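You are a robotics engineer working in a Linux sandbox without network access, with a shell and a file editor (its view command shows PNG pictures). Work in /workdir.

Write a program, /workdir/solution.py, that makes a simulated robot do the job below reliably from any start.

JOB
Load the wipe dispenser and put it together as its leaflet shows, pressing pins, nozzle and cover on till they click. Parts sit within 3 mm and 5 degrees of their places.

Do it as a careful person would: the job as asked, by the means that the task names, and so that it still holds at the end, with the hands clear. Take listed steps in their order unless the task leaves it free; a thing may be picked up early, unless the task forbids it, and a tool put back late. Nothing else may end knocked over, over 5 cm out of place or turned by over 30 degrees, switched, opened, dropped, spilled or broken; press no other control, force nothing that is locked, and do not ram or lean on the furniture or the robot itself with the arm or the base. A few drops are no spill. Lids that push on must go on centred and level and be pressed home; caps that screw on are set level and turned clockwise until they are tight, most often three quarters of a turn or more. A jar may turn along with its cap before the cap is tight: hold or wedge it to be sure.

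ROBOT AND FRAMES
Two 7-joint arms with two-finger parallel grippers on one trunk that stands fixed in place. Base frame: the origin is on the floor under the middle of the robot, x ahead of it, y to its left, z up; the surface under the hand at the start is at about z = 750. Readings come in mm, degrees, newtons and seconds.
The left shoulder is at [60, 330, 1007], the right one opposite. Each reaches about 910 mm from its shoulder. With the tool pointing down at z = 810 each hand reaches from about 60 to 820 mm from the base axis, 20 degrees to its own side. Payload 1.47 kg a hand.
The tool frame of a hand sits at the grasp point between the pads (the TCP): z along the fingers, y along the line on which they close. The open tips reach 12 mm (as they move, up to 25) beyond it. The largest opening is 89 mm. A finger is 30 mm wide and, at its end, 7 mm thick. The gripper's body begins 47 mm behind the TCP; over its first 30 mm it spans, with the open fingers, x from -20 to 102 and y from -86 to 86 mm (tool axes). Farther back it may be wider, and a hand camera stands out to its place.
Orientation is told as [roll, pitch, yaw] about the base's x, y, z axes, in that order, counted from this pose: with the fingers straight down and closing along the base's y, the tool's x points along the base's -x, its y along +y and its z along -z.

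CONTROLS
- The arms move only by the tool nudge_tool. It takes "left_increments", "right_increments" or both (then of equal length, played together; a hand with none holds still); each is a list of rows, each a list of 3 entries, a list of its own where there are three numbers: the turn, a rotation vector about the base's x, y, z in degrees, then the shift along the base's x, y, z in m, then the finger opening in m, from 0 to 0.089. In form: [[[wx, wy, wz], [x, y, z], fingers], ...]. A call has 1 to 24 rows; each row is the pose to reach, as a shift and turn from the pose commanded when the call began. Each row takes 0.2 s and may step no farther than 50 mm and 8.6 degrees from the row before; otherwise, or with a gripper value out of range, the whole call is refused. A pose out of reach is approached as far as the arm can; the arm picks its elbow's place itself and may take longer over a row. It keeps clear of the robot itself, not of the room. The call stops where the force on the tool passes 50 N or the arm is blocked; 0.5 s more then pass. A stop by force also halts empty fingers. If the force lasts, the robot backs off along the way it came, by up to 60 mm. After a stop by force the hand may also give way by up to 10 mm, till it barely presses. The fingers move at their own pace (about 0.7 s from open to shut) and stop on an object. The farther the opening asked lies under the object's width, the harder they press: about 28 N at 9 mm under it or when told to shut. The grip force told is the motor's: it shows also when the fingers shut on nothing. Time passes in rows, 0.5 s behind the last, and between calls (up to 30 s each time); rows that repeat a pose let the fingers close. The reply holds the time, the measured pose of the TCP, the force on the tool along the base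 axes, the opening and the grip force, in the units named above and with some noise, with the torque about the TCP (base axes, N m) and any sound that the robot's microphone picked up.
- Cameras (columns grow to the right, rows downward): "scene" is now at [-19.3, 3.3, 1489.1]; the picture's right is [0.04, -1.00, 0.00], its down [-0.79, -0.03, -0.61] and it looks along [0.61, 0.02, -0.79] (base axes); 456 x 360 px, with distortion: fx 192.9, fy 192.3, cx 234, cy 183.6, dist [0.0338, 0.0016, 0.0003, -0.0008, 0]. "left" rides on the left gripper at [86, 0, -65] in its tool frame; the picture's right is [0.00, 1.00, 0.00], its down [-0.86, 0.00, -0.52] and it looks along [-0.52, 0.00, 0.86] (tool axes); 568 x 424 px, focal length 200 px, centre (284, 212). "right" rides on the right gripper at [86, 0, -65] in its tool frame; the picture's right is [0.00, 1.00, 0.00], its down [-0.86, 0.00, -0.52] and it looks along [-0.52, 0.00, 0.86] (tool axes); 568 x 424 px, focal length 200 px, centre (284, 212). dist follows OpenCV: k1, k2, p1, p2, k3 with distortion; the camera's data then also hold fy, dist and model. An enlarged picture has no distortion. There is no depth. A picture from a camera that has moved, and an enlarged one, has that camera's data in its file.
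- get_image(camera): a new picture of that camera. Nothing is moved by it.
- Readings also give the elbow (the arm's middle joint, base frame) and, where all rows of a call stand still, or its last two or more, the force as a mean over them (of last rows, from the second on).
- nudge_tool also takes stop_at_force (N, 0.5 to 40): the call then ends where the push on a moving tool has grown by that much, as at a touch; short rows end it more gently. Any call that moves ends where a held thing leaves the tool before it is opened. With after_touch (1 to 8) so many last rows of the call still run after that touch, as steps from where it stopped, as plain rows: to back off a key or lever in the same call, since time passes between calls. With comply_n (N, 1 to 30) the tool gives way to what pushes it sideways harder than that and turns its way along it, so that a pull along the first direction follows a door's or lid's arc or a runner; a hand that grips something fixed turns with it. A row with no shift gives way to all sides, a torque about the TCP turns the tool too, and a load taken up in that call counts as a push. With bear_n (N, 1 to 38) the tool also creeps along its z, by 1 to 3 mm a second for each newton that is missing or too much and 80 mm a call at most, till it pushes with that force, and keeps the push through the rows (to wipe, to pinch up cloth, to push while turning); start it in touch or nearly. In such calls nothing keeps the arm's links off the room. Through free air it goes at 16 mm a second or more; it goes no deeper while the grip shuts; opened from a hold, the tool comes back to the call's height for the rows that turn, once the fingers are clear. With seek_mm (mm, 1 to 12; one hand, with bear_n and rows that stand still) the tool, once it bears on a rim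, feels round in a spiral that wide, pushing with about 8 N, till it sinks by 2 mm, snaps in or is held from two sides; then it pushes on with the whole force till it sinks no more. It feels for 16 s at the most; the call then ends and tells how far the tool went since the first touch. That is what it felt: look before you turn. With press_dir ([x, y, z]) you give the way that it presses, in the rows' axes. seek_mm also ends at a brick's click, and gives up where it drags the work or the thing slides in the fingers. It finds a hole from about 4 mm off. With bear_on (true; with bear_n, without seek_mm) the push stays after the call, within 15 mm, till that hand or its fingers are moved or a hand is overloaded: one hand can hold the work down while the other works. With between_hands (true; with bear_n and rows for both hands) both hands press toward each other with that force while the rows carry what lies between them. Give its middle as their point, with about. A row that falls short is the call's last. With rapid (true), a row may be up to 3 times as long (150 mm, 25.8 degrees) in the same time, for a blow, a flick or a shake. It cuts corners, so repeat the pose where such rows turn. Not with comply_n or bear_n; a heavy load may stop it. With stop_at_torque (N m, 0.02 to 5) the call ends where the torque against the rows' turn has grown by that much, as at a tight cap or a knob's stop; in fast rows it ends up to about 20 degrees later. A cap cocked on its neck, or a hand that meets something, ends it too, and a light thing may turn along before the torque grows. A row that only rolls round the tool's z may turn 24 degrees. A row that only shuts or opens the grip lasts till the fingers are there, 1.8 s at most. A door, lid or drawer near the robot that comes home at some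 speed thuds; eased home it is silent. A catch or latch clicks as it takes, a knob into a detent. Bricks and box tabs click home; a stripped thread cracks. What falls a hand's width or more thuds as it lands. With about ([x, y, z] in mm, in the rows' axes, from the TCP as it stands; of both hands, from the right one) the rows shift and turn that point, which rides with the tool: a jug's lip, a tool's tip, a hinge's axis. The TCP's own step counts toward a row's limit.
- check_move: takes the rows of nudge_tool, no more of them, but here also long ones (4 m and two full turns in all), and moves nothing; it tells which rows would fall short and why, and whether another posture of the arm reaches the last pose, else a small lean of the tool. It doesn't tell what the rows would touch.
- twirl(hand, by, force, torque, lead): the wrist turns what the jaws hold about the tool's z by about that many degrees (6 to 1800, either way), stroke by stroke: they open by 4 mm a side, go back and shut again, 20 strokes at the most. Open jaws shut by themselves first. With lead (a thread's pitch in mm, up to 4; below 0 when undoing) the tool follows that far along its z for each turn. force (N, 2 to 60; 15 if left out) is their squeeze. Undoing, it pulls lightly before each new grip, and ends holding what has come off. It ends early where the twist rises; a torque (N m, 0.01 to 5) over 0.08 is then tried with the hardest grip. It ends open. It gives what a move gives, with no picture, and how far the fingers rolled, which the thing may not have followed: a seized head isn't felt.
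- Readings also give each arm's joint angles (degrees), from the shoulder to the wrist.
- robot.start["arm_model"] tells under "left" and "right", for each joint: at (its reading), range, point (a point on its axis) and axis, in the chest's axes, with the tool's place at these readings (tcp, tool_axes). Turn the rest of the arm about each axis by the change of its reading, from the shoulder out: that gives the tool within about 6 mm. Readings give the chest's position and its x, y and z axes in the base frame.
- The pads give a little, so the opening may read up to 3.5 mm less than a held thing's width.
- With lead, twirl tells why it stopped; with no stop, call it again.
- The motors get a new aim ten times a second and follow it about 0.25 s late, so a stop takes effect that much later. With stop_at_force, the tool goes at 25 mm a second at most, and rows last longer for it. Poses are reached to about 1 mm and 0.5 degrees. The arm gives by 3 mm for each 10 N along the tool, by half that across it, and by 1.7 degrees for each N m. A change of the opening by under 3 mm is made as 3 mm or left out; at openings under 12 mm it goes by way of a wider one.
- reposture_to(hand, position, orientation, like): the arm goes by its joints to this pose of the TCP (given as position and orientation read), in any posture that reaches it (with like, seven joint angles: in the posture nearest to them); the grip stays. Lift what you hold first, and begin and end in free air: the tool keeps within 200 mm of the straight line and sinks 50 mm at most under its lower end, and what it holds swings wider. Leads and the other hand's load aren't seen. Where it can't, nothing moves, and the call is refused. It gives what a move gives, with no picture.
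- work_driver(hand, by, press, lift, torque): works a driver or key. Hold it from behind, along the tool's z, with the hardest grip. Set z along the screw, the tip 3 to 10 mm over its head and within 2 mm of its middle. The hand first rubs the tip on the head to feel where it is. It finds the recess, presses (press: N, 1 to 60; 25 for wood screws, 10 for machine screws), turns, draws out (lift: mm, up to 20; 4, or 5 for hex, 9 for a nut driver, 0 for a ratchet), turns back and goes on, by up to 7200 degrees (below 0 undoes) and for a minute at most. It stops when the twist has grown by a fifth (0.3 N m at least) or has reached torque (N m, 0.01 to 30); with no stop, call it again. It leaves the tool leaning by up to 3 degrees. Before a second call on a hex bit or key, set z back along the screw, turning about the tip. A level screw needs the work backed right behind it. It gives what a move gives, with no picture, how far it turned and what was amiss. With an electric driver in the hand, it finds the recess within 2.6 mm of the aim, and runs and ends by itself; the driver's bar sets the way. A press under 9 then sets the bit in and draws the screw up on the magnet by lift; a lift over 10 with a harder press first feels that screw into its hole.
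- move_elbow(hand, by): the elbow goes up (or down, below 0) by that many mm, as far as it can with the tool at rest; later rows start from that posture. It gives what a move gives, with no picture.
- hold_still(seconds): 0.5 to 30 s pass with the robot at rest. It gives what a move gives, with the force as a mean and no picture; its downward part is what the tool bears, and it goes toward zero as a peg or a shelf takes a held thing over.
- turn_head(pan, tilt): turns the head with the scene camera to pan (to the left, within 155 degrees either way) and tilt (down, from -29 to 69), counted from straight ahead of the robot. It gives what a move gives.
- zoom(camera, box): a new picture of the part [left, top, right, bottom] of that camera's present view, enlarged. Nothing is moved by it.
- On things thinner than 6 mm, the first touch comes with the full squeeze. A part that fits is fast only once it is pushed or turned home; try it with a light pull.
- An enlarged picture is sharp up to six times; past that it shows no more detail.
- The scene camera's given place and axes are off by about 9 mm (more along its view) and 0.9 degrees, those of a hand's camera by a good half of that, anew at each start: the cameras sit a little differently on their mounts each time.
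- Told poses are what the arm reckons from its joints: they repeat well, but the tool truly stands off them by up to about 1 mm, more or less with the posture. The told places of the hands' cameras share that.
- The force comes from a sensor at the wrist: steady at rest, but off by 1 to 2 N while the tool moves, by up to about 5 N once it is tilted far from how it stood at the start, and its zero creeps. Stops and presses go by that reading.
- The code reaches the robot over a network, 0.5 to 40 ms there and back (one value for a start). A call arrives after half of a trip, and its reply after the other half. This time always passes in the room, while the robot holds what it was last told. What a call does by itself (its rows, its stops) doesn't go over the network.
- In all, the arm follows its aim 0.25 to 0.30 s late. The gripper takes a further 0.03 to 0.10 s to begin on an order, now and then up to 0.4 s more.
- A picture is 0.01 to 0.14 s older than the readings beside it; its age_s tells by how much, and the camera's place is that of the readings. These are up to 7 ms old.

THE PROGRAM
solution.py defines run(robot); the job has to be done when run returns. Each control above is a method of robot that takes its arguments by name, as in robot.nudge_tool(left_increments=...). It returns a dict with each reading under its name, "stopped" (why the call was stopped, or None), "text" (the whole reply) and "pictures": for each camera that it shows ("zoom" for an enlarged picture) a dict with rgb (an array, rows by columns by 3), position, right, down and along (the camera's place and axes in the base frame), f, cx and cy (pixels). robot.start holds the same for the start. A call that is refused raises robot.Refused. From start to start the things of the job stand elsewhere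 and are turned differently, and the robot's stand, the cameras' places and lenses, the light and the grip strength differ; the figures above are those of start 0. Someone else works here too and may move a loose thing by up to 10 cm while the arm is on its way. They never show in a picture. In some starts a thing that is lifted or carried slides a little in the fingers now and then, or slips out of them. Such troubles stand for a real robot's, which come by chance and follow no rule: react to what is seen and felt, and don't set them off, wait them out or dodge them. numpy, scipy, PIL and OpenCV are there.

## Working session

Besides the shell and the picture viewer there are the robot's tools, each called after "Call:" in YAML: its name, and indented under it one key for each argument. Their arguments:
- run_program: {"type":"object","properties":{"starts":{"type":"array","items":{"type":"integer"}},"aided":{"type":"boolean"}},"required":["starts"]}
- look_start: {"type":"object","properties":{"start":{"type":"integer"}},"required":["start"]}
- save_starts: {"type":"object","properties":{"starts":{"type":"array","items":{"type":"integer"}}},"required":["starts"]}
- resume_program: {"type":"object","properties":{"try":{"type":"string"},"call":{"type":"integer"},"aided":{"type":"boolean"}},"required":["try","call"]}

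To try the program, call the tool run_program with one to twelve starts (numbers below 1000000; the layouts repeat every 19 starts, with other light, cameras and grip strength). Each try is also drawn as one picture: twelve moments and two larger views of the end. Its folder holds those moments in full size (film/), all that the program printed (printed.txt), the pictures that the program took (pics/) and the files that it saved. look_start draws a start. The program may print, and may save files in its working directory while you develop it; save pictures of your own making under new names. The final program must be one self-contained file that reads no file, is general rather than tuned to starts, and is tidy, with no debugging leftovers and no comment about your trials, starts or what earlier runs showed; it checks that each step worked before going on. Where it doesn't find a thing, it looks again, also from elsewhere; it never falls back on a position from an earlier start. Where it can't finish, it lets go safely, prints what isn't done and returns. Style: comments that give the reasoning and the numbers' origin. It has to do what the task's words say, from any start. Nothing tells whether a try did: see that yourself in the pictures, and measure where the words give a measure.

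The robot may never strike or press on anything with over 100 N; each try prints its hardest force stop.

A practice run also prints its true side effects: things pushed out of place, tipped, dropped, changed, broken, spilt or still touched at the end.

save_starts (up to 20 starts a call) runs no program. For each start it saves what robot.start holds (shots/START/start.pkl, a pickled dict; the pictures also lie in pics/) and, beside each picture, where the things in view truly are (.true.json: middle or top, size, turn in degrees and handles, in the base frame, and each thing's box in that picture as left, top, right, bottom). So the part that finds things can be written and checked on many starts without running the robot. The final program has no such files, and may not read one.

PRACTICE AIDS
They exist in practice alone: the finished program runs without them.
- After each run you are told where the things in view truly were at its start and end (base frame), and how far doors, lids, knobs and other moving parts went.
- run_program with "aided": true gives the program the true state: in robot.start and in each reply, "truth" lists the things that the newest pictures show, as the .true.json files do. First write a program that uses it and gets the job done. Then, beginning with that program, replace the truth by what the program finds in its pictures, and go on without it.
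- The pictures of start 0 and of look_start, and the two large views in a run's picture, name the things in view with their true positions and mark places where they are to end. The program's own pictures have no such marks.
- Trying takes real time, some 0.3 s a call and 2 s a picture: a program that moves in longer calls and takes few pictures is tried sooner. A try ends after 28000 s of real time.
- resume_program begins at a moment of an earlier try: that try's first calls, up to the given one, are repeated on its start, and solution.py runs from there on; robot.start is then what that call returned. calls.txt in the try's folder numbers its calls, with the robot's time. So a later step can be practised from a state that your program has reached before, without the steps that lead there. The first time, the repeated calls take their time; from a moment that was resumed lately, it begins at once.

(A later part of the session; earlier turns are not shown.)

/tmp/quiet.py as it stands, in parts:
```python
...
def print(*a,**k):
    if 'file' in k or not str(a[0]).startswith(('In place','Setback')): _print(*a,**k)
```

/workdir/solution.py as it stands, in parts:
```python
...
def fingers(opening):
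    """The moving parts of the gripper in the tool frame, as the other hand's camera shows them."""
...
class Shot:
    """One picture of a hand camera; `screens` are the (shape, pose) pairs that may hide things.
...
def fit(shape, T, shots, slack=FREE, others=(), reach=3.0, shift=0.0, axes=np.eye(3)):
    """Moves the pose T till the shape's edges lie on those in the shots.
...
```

```bash
cd /workdir && sed -n 1745,2187p solution.py
```

```text
class Job:
    def __init__(self, robot):
        self.arms = [Arm(robot, side) for side in ('left', 'right')]
        self.scene = Scene(self.arms)
        self.eyes, self.planner = Eyes(self.scene), Planner(self.scene)
        self.refused = robot.Refused
        self.todo = list(STEPS)
        self.placed = None  # the part of the present step, once it is let go at its seat

    @property
    def carrier(self):
        return next((arm for arm in self.arms if arm.held), None)

    def survey(self):
        wanted = [shape for shape, _ in self.todo]
        for part in (self.placed, self.carrier and self.carrier.held):
            if part:
                wanted.remove(part.shape)
        self.eyes.survey(wanted, self.todo[0])

    # ------------------------------------------------------------ taking and letting go

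    def sight(self, arm, part, earlier=()):
        """Measures a loose part anew in an enlarged shot, together with earlier ones."""
        shape, T, others = part.shape, part.pose, self.scene.screens([part])
        shot = arm.look(around(shape, T, 6 if earlier else 14))
        lean = angle(T[:3, 2], UP) % 90
        slack, axes = (TIPPED if 2 < lean < 88 else LEVEL), np.eye(3)
        if shape is WINDOW and T[2, 2] > 0.98:
            slack, axes = SLOTTED, levelled(T, 0)[:3, :3]
        if earlier:  # two views tell the height as well
            slack = np.maximum(slack, (0, 0, 1.5, 0, 0, 0))
            T, share = fit(shape, T, [shot, *earlier], slack, others, 2, axes=axes)
        else:
            T, share = fit(shape, T, [shot], slack, others, shift=8, axes=axes)
            if share < 0.8:
                at = apply(T, shape.middle + 6 * (shape is PIN) * UP)
                T, share = better((T, share), locate(self.scene, shape, shot, at, heading(T[:3, 0]), others))
        if share < 0.5:
            self.eyes.doubt(part)
            raise Retry(f'the {shape.name} is not where it was')
        # What seems to reach into the ground is measured too low.
        part.put(raised(T, -gap(apply(T, shape.skin), self.scene.ground(), 0)))
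        return shot

    def pick(self, parts, goal):
        """Takes one of the parts, if possible so that it can go straight to goal."""
        plan = self.planner.choose(parts, goal)
        for noise in (0, 1.5, 3):  # in a tight place each new look would call for a new plan
            if plan is None:
                self.drag(parts)
                raise Retry(f'the {parts[0].shape.name} lies where the fingers do not fit')
            part, arm, grasp, T = plan
            arm.order = grasp.wide
            self.planner.failed.append((arm, T))  # till the hand has got there
            self.eyes.go(arm, T @ pose((0, 0, -HOVER)))
            self.planner.failed.pop()
            far = self.sight(arm, part)
            T = self.planner.adjust(arm, part, grasp, T, noise)
            if T is not None:
                break
            plan = self.planner.choose(parts, goal)
        else:
            self.eyes.doubt(part)
            raise Retry(f'no grasp on the {part.shape.name} holds good at a close look')
        arm.order = grasp.wide
        self.eyes.go(arm, T @ pose((0, 0, -28)))
        hold = inverse(part.pose) @ T
        self.sight(arm, part, [far])
        T = part.pose @ hold
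        self.planner.failed.append((arm, T))
        arm.align(T @ pose((0, 0, -20)), 1.0)
        for _ in range(2):  # the force reading alone may end a move, as it is 1 to 2 N off
            if arm.feel(offset(arm.aim, T)[0], 3, 4.0) and norm(offset(arm.tool, T)[0]) > 1.5:
                continue
            break
        if norm(offset(arm.tool, T)[0]) > 3:
            self.eyes.doubt(part, 150)
            raise Retry(f'the fingers met something beside the {part.shape.name}')
        arm.grip(grasp.shut)
        if not (grasp.shut + 1 if grasp.shut else grasp.width - 5) < arm.opening < grasp.width + 3:
            arm.grip(grasp.wide)
            self.eyes.doubt(part)
            raise Retry(f'the fingers missed the {part.shape.name}')
        self.planner.failed.pop()
        # The fingers draw the part to their middle and square; along them it stays as it lay.
        shift, turn = offset(np.eye(4), inverse(arm.tool) @ T)
        arm.taken = pose(shift * (1, 0, 1), pitch=turn[1]) @ inverse(grasp.tool)
        part.holder, part.local = arm, arm.taken
        arm.held, arm.grasp = part, grasp
        arm.glide(raised(arm.aim, 40), 10)
        return arm

    def drag(self, parts):
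        """Draws one of the parts into the open: at 4 N the rubber fingertips hold it better
        than the board does. In any case the parts are then looked for anew."""
        plan = next(((part, *way) for part in parts if (way := self.planner.to_drag(part))), None)
        if plan:
            part, arm, T, shift = plan
            arm.order = 0
            self.eyes.go(arm, raised(T, 60))
            self.sight(arm, part)
            arm.glide(raised(T, 25))
            if arm.feel(-30 * UP, 1.5, 2):
                arm.play([arm.aim] * 2 + line(arm.aim, moved(arm.aim, shift), 8), bear_n=4,
                         press_dir=[0, 0, -1])
                arm.aim = arm.tool
                part.put(moved(part.pose, shift))
            arm.lift(70)
        for part in parts:
            self.eyes.doubt(part, 150)
        self.planner.failed = []

    def in_hand(self, arm):
        """Measures how the part lies between the fingers: it may have slid, or swung about them."""
        part, shape = arm.held, arm.held.shape
        shot = arm.look(around(shape, part.pose, 10))
        slack, swings, twists = (1, 1, 2, 1, 2.5, 1), (0, -10, 10, -20, 20), (0,)
        if shape in (PAD, NOZZLE):
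            shape = shape.squashed(part.local[1, :3], arm.opening / arm.grasp.width)
        elif shape is LID:  # it can also twist on its round collar
            slack, twists = (1, 1, 2, 1, 2.5, 3), (0, -2.5, 2.5, -5, 5, -7.5, 7.5)
        elif arm.grasp.width == WINDOW.size[1]:  # seen edge on, it shows no more than a slide
            slack, swings = (0.3, 0.15, 4, 0.15, 0.3, 0.15), (0,)
        pinch = pose((0, 0, tip_reach(arm.opening) - 6))
        best, most = None, 0.45
        for swing, twist, slide in itertools.product(swings, twists, (0, 4, 8)):
            guess = arm.tool @ pinch @ pose(pitch=swing) @ inverse(pinch) @ arm.taken @ pose(yaw=twist)
            T, share = fit(shape, raised(guess, -slide), [shot], slack, axes=arm.tool[:3, :3])
            if share - 0.1 * bool(swing) > most + 0.03:
                best, most = T, share - 0.1 * bool(swing)
            if most > 0.9:
                break
        if best is not None:
            part.put(best, arm)

    def release(self, arm, play=8):
        part, arm.held = arm.held, None
        part.put(part.pose)
        arm.grip(max(arm.grasp.width + play, 14))
        arm.glide(raised(arm.aim, 70), 15)

    def lay_down(self, arm, goal):
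        """Lays the held part on a free place of the board, ready to be taken to goal."""
        part, shape = arm.held, arm.held.shape
        self.in_hand(arm)
        T = self.planner.stopover(arm, part, arm.grasp, goal)
        self.eyes.go(arm, raised(T, 30))
        if arm.feel(-30 * UP, 3) and arm.tool[2, 3] - T[2, 3] > 6:
            self.planner.taken.append(part.middle)
            for other in self.scene.loose():
                if norm(other.middle - part.middle) < 200:
                    self.eyes.doubt(other)
            raise Retry(f'something lies where the {shape.name} was to go')
        if arm.grasp.aslant is not None:
            self.release(arm, 60 if shape in SLABS else 12)
            self.eyes.doubt(part)
            return
        self.release(arm)
        # It comes to rest on the side that is lowest.
        down = part.pose[:3, 1 if shape is WINDOW else 2]
        level = down * (1, 1, 0) if shape is PIN else np.sign(down[2]) * UP
        T = moved(part.pose, turn=np.cross(down, level) / max(norm(np.cross(down, level)), 1e-9) * angle(down, level))
        part.put(settle(shape, T, -UP, self.scene.ground()))

    # ------------------------------------------------------------ setting in

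    def insert(self, arm, seat):
        """Sets the held part in at its seat. False if that can't be done with the present hold."""
        scene, eyes = self.scene, self.eyes
        part, shape, short = arm.held, arm.held.shape, arm.grasp.short
        rim = {PIN: LID_TOP, NOZZLE: COLLAR_TOP, COVER: COLLAR_TOP + 9}.get(shape, CASE_TOP) - seat[2, 3]
        play = {WINDOW: 0.8, PIN: 1.5}.get(shape, 2.0)  # what clearance and chamfers forgive
        # From this height over its seat on, a part is guided and can be let go.
        enough = {WINDOW: 44, PAD: 8, REFILL: 8, PLATE: 8}.get(shape, rim - 2.5)

        def target(height, probe=(0, 0)):
            return scene.case.pose @ moved(seat, (*np.multiply(probe, play), height)) @ inverse(part.local)

        def plan(seats):
            """Of these seats, which are alike, the one that the hand gets to best."""
            tools = [scene.case.pose @ raised(S, short + 2) @ inverse(part.local) for S in seats]
            put = self.planner.best(arm, tools, (arm.grasp.width, arm.grasp.width + 8), [part], 3, 70)
            return put and next((S,) for S, T in zip(seats, tools) if T is put[1])

        retrieved = None
        for k, probe in enumerate(PROBES):
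            # The hand stays turned as it is, so that the probes work against one and the same error.
            if not (chosen := (k and plan([seat])) or plan(alike(shape, seat))):
                return False
            seat = chosen[0]
            # Seen from two heights with the hand turned as it will be, the seat and the part
            # share the errors of camera and arm, which then cancel. The first look is from as
            # steeply above as the arm allows.
            looks = [moved(target(rim + up), -target(0)[:3, 0] * (aside, aside, 0))
                     for up, aside in ((70, 40), (34, 40), (20, 40), (34, 0), (12, 0))[shape is not PIN:]]
            eyes.go(arm, next((T for T in looks if scene.room_at(arm, T) > 4), looks[-1]))
            self.in_hand(arm)
            shots = [eyes.top_shot(arm)]
            # If it shows badly from here, the case is measured from elsewhere; after that, it is felt for.
            if not eyes.track(shots) and retrieved != k - 1:
                eyes.retrieve_case()
                retrieved = k
                continue
            if not plan([seat]):
                continue
            arm.glide(target(rim + 10))
            self.in_hand(arm)
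            if shape in (WINDOW, *STANDING):
                eyes.track(shots + [eyes.top_shot(arm)], 0)
            arm.align(target(rim + 4, probe), 0.4 * play)
            height = self.lower(arm, target(0)[2, 3], short, rim, enough)
            if height < enough:
                self.release(arm, 20 if shape is PIN else 8)  # a pin may sway
                stands = shape in STANDING or (shape is WINDOW and height > 5)
                part.put(scene.case.pose @ raised(seat, height * stands), scene.case)
                self.placed = part
                return True
            arm.glide(raised(arm.aim, rim + 10 - height), 10)
        self.planner.missed = arm
        return False

    def lower(self, arm, home, short, rim, enough):
        """Lowers the held part by touch; returns how far it then is over its seat.

        home is the tool's height with the part in its seat. Under the rim, rubbing may end
        a move early, so it goes on with a little more force."""
        arm.clicks, zero, shape = 0, arm.force, arm.held.shape
        for force in (3, 5, 8):
            try:
                arm.feel((home + (short or -3.5) - arm.tool[2, 3]) * UP, 2, force)
            except Slipped:
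                if arm.tool[2, 3] - home > enough:
                    raise
                return arm.tool[2, 3] - home
            height = arm.tool[2, 3] - home
            if height < (enough if shape is PIN else short + 2.5) or (force > 3 and height > rim - 2):
                break
        # A pin that merely stands in its hole may topple out. It takes 6 to 10 N to make it stick.
        if shape is PIN and height < enough:
            for push in arm.bear_down(zero):
                if push > 13 or arm.tool[2, 3] - home < short + 0.7:
                    break
            height = arm.tool[2, 3] - home
            # It is let go under a last 2.5 N: the slightest pull on a pin that sticks can throw the lid.
            arm.play([raised(arm.tool, (arm.aim[2, 3] - arm.tool[2, 3]) * 2.5 / max(push, 2.5))] * 2)
        return height

    def lose(self, part):
        """Forgets where a part is; it will be looked for where it was last."""
        self.eyes.doubt(part)
        self.placed = None

    def check(self, arm, seat):
        """Looks whether the part that was let go stands in its seat: from where the hand is,
        and, if that leaves a doubt, from other sides."""
        scene, part = self.scene, self.placed
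        for yaw, tilt in ((None, None), (25, 12), (115, -14), (205, 38)):
            if yaw and not self.eyes.view(arm, part.middle, 200, (yaw, yaw + 30), (tilt, 12, -5, 28)):
                continue
            if part.shape is LID:  # it hides the case's rim, and may have drawn the case along
                scene.lid = part
                self.eyes.track([self.eyes.top_shot(arm)])
                scene.lid = None
            elif yaw:
                self.eyes.track([self.eyes.top_shot(arm)])
            home = scene.case.pose @ seat
            # A window that was let go high in its grooves may have slid down by itself.
            slid = part.shape is WINDOW and part.pose[2, 3] > home[2, 3] + 3
            for guess in (part.pose, home) if slid else (part.pose,):
                T, share = self.eyes.in_case(arm, part.shape, guess, [part])
                if share > 0.65 and seated(part.shape, T, home):
                    return T
        self.lose(part)
        raise Retry(f'the {part.shape.name} does not sit right')

    def steady(self, pin):
        """Lays one hand's shut fingertips on the lid, ready to hold it down. Returns that arm."""
        if not (found := self.planner.to_steady(pin)):
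            return None
        arm, T = found
        arm.order = 0
        self.eyes.go(arm, raised(T, 14))
        arm.feel(-20 * UP, 2)
        self.scene.active = None  # it stays while the other hand works
        return arm

    def push_home(self, part, seat, helper):
        """Presses a part down with the shut fingertips: till it clicks, or, if it has no click, till
        it is felt to stand on its seat. Returns the arm and how high the part then is over its seat."""
        shape = part.shape
        point = apply(part.pose, (shape.size[2] + 8) * UP)
        arms = [a for a in self.arms if a is not helper]
        if not (found := self.planner.to_touch(part, point, arms, (0, 6, 12))):
            raise Retry(f'the {shape.name} cannot be reached')
        arm, over = found
        # The case stands on the board, whose height is known better than one look tells the case's.
        home = over[2, 3] - point[2] + self.scene.board[2, 3] + seat[2, 3] + shape.size[2]
        arm.order = 0
        self.eyes.go(arm, raised(over, 10))
        arm.align(over, 0.8)
        zero = arm.force
        arm.feel((home - 3 - over[2, 3]) * UP, 2)
        if helper:  # only now, as a stop at a touch takes the push off both hands
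            helper.bear(15)
        for push in arm.bear_down(zero):
            height, clicked = arm.tool[2, 3] - home, any(a.clicks for a in self.arms)
            if push > (41 if shape in STANDING else 12) or height < -5:
                break
            if clicked and height < 1.5 and push > (15 if height < 0.5 else 22):
                break
        arm.lift(50)
        return arm, height

    def press(self, part, seat):
        """Presses a part home, and looks whether it is.

        A pin sits only 9 mm inside the case's foot, where the jolt of its snap can tip the
        light case out from under the finger. So the other hand holds the far half down."""
        helper = self.steady(part) if part.shape is PIN else None
        try:
            arm, height = self.push_home(part, seat, helper)
        finally:
            if helper:
                helper.lift(50)
                self.scene.park(helper)
        if height > -4:
            part.put(self.scene.case.pose @ raised(seat, height * (height > 2)), self.scene.case)
        if part.shape in STANDING and not any(a.clicks for a in self.arms):  # is the case where it seems?
            self.eyes.retrieve_case()
            arm = self.scene.active
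        self.check(arm, seat)
        if not -4 < height < 2:
            raise Retry(f'the {part.shape.name} does not go home')

    def step(self):
        """Does the first of the steps that are still to do, going on from where it has got to."""
        shape, seat = self.todo[0]
        for _ in range(5):
            goal = self.scene.case.pose @ seat
            if self.eyes.doubts or not (self.placed or self.carrier or self.scene.loose(shape)):
                self.survey()
            for part in self.scene.loose(shape):
                if seated(shape, part.pose, goal):  # it has fallen into place
                    part.put(part.pose, self.scene.case)
                    self.placed = part
            if self.placed:
                break
            if not (self.carrier or self.scene.loose(shape)):
                raise Retry(f'no {shape.name} is to be seen')
            arm = self.carrier or self.pick(self.scene.loose(shape), goal)
            if arm.grasp.final and self.insert(arm, seat):
                seen = self.check(arm, seat)
                if shape in (WINDOW, *STANDING):  # it is pressed where it stands
                    self.placed.put(seen, self.scene.case)
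            else:
                self.lay_down(arm, goal)
        if not self.placed:
            raise Retry(f'the {shape.name} does not go in')
        if shape in STANDING or (shape is WINDOW and self.placed.local[2, 3] > seat[2, 3] + 1):
            self.press(self.placed, seat)
        if shape is LID:
            self.scene.lid = self.placed
        self.placed = self.planner.missed = None
        for arm in self.arms:
            arm.clicks = 0
        self.todo.pop(0)
        print(f'In place: {shape.name}.')

    def secure(self):
        """A pin that lies at the board's edge, or beside the board, may roll off the table at
        the first jolt. It is laid in a safe place before anything else is touched."""
        goal = self.scene.case.pose @ next(seat for shape, seat in STEPS if shape is PIN)
        if not self.carrier:
            self.survey()
        for _ in range(4):
            risky = [p for p in self.scene.loose(PIN) if abs(p.pose[2, 2]) < 0.7
                     and self.scene.inset(apply(p.pose, 21 * UP)) < 12]
            if not (risky or self.carrier):
                break
            self.lay_down(self.carrier or self.pick(risky, goal), goal)

    # ------------------------------------------------------------ keeping at it

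    def recover(self, trouble):
        arm = self.scene.active
        if arm is None:
            return
        if isinstance(trouble, Slipped):
            arm = self.carrier
            self.lose(arm.held)
            arm.held = None
        # Up, over whatever may lie there now, but no farther than the arm reaches with ease.
        arm.aim, chain = arm.tool, arm.chain
        way = line(arm.aim, raised(arm.aim, max(TABLE_TOP + 190 - arm.aim[2, 3], 0)), 15)
        least = min(chain.ease(arm.joints), 0) - 5
        arm.play(list(itertools.takewhile(lambda T: chain.ease(chain.solve(T, arm.joints)) > least, way)))

    def persist(self, action):
        """Does the action, starting anew after each trouble."""
        trouble = None
        for _ in range(TRIES):
            try:
                if trouble:
                    self.recover(trouble)
                return action()
            except (Retry, self.refused, np.linalg.LinAlgError) as error:
                trouble = error
                print(f'Setback: {trouble}.')
        raise Retry(trouble)

    def let_go(self):
        """Puts down what a hand still holds: on a free place or, failing that, right below."""
        arm = self.carrier
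        if arm is None:
            return
        try:
            self.lay_down(arm, self.scene.case.pose @ self.todo[0][1])
        except (Retry, self.refused):
            if arm.held:
                arm.feel((TABLE_TOP - arm.aim[2, 3]) * UP, 3)
                self.release(arm)

    def withdraw(self):
        self.let_go()
        for arm in sorted(self.arms, key=lambda a: a is not self.scene.active):
            self.scene.park(arm)


def run(robot):
    job = Job(robot)
    try:
        job.persist(job.eyes.prepare)
        job.persist(job.secure)
        while job.todo:
            job.persist(job.step)
        print('The dispenser is loaded and put together.')
    except Exception as trouble:  # whatever it was, the hands still have to let go and get clear
        print(f'Stopped: {trouble}. Not done:', ', '.join(shape.name for shape, _ in job.todo))
    try:
        job.persist(job.withdraw)
    except Exception as trouble:
        print(f'The hands are not parked: {trouble}.')
```

```bash
cd /workdir && cat build.py && grep -n -A3 "shot = Shot(reply" src/*.py && grep -n -A3 "T, share = fit(model, T" src/*.py
cat > /tmp/unused.py <<'E'
import ast,collections
src=open('/workdir/solution.py').read()
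t=ast.parse(src)
loads=collections.Counter(); stores={}
for n in ast.walk(t):
    if isinstance(n,ast.Name) and isinstance(n.ctx,ast.Load): loads[n.id]+=1
    if isinstance(n,ast.Attribute) and isinstance(n.ctx,ast.Load): loads[n.attr]+=1
for n in ast.walk(t):
    if isinstance(n,(ast.FunctionDef,ast.ClassDef)) and not loads[n.name] and not n.name.startswith('__'): print('def',n.name,n.lineno)
    if isinstance(n,ast.Attribute) and isinstance(n.ctx,ast.Store) and not loads[n.attr]: print('attr',n.attr,n.lineno)
    if isinstance(n,(ast.Import,ast.ImportFrom)):
        for a in n.names:
            if not loads[a.asname or a.name]: print('imp',a.name)
    if isinstance(n,ast.FunctionDef):
        l={m.id for m in ast.walk(n) if isinstance(m,ast.Name) and isinstance(m.ctx,ast.Load)}
        for m in ast.walk(n):
            if isinstance(m,ast.Name) and isinstance(m.ctx,ast.Store) and m.id not in l and m.id!='_': print('local',n.name,m.id,m.lineno)
        for a in n.args.args:
            if a.arg not in l and a.arg!='self': print('arg',n.name,a.arg)
        # assign-then-return
        b=n.body
        if len(b)>1 and isinstance(b[-1],ast.Return) and isinstance(b[-2],ast.Assign) and b[-1].value is not None and ast.unparse(b[-1].value)==ast.unparse(b[-2].targets[0]): print('ret',n.name,b[-1].lineno)
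for n in t.body:
    if isinstance(n,ast.Assign):
        for m in ast.walk(n):
            if isinstance(m,ast.Name) and isinstance(m.ctx,ast.Store) and not loads[m.id]: print('glob',m.id)
import builtins
defined={n.name for n in ast.walk(t) if isinstance(n,(ast.FunctionDef,ast.ClassDef))}|{n.id for n in ast.walk(t) if isinstance(n,ast.Name) and isinstance(n.ctx,ast.Store)}|{a.arg for n in ast.walk(t) if isinstance(n,ast.arguments) for a in n.args+n.kwonlyargs+([n.kwarg] if n.kwarg else [])+([n.vararg] if n.vararg else [])}|{(a.asname or a.name) for n in ast.walk(t) if isinstance(n,(ast.Import,ast.ImportFrom)) for a in n.names}|set(dir(builtins))|{n.name for n in ast.walk(t) if isinstance(n,ast.ExceptHandler)}
print('undefined',{n.id for n in ast.walk(t) if isinstance(n,ast.Name)}-defined)
E
python3 /tmp/unused.py
```

```text
import sys,glob
mode=sys.argv[1] if len(sys.argv)>1 else 'dev'
src='\n\n'.join(open(f).read().strip('\n')+'\n' for f in sorted(glob.glob('src/*.py')))
if mode=='final':
    out=''.join(l for l in src.splitlines(True) if '#DEV' not in l)
else:
    out=src+'\n\n'+open('dev_head.py').read()
    for f in sys.argv[2:]: out+='\n\n'+open(f).read()
open('solution.py' if mode!='lib' else 'lib.py','w').write(out)
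print(len(out.splitlines()),'lines')
src/d_arm.py:225:        shot = Shot(reply['pictures']['zoom'], self, [(fingers(round(self.opening)), self.tool), *screens])
src/d_arm.py-226-        keep(shot, reply)  #DEV
src/d_arm.py-227-        return shot
src/h_eyes.py:211:        T, share = fit(model, T, [shot], (2, 2, 2, lean, lean, 3), others, shift=4)
src/h_eyes.py-212-        mark(shot, model, T, share)  #DEV
src/h_eyes.py-213-        log('in case', inverse(self.scene.case.pose) @ T, share)  #DEV
src/h_eyes.py-214-        return T, share
def run 2174
ret look 800
ret in_case 1683
undefined set()
```

```bash
cd /workdir && python3 - <<'E'
s=open('build.py').read()
s=s.replace("if '#DEV' not in l)\n","""if '#DEV' not in l)
    for a,b in (("        shot = Shot(reply['pictures']['zoom'], self, [(fingers(round(self.opening)), self.tool), *screens])\\n        return shot\\n",
                 "        return Shot(reply['pictures']['zoom'], self, [(fingers(round(self.opening)), self.tool), *screens])\\n"),
                ("        T, share = fit(model, T, [shot], (2, 2, 2, lean, lean, 3), others, shift=4)\\n        return T, share\\n",
                 "        return fit(model, T, [shot], (2, 2, 2, lean, lean, 3), others, shift=4)\\n")):
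        assert out.count(a)==1
        out=out.replace(a,b)
""")
open('build.py','w').write(s)
E
python3 build.py final && python3 /tmp/unused.py && cp solution.py final_v063.py && md5sum solution.py
```

```text
2185 lines
def run 2172
undefined set()
5e6289b3051712d8e569cb4ac5e23f30  solution.py
```

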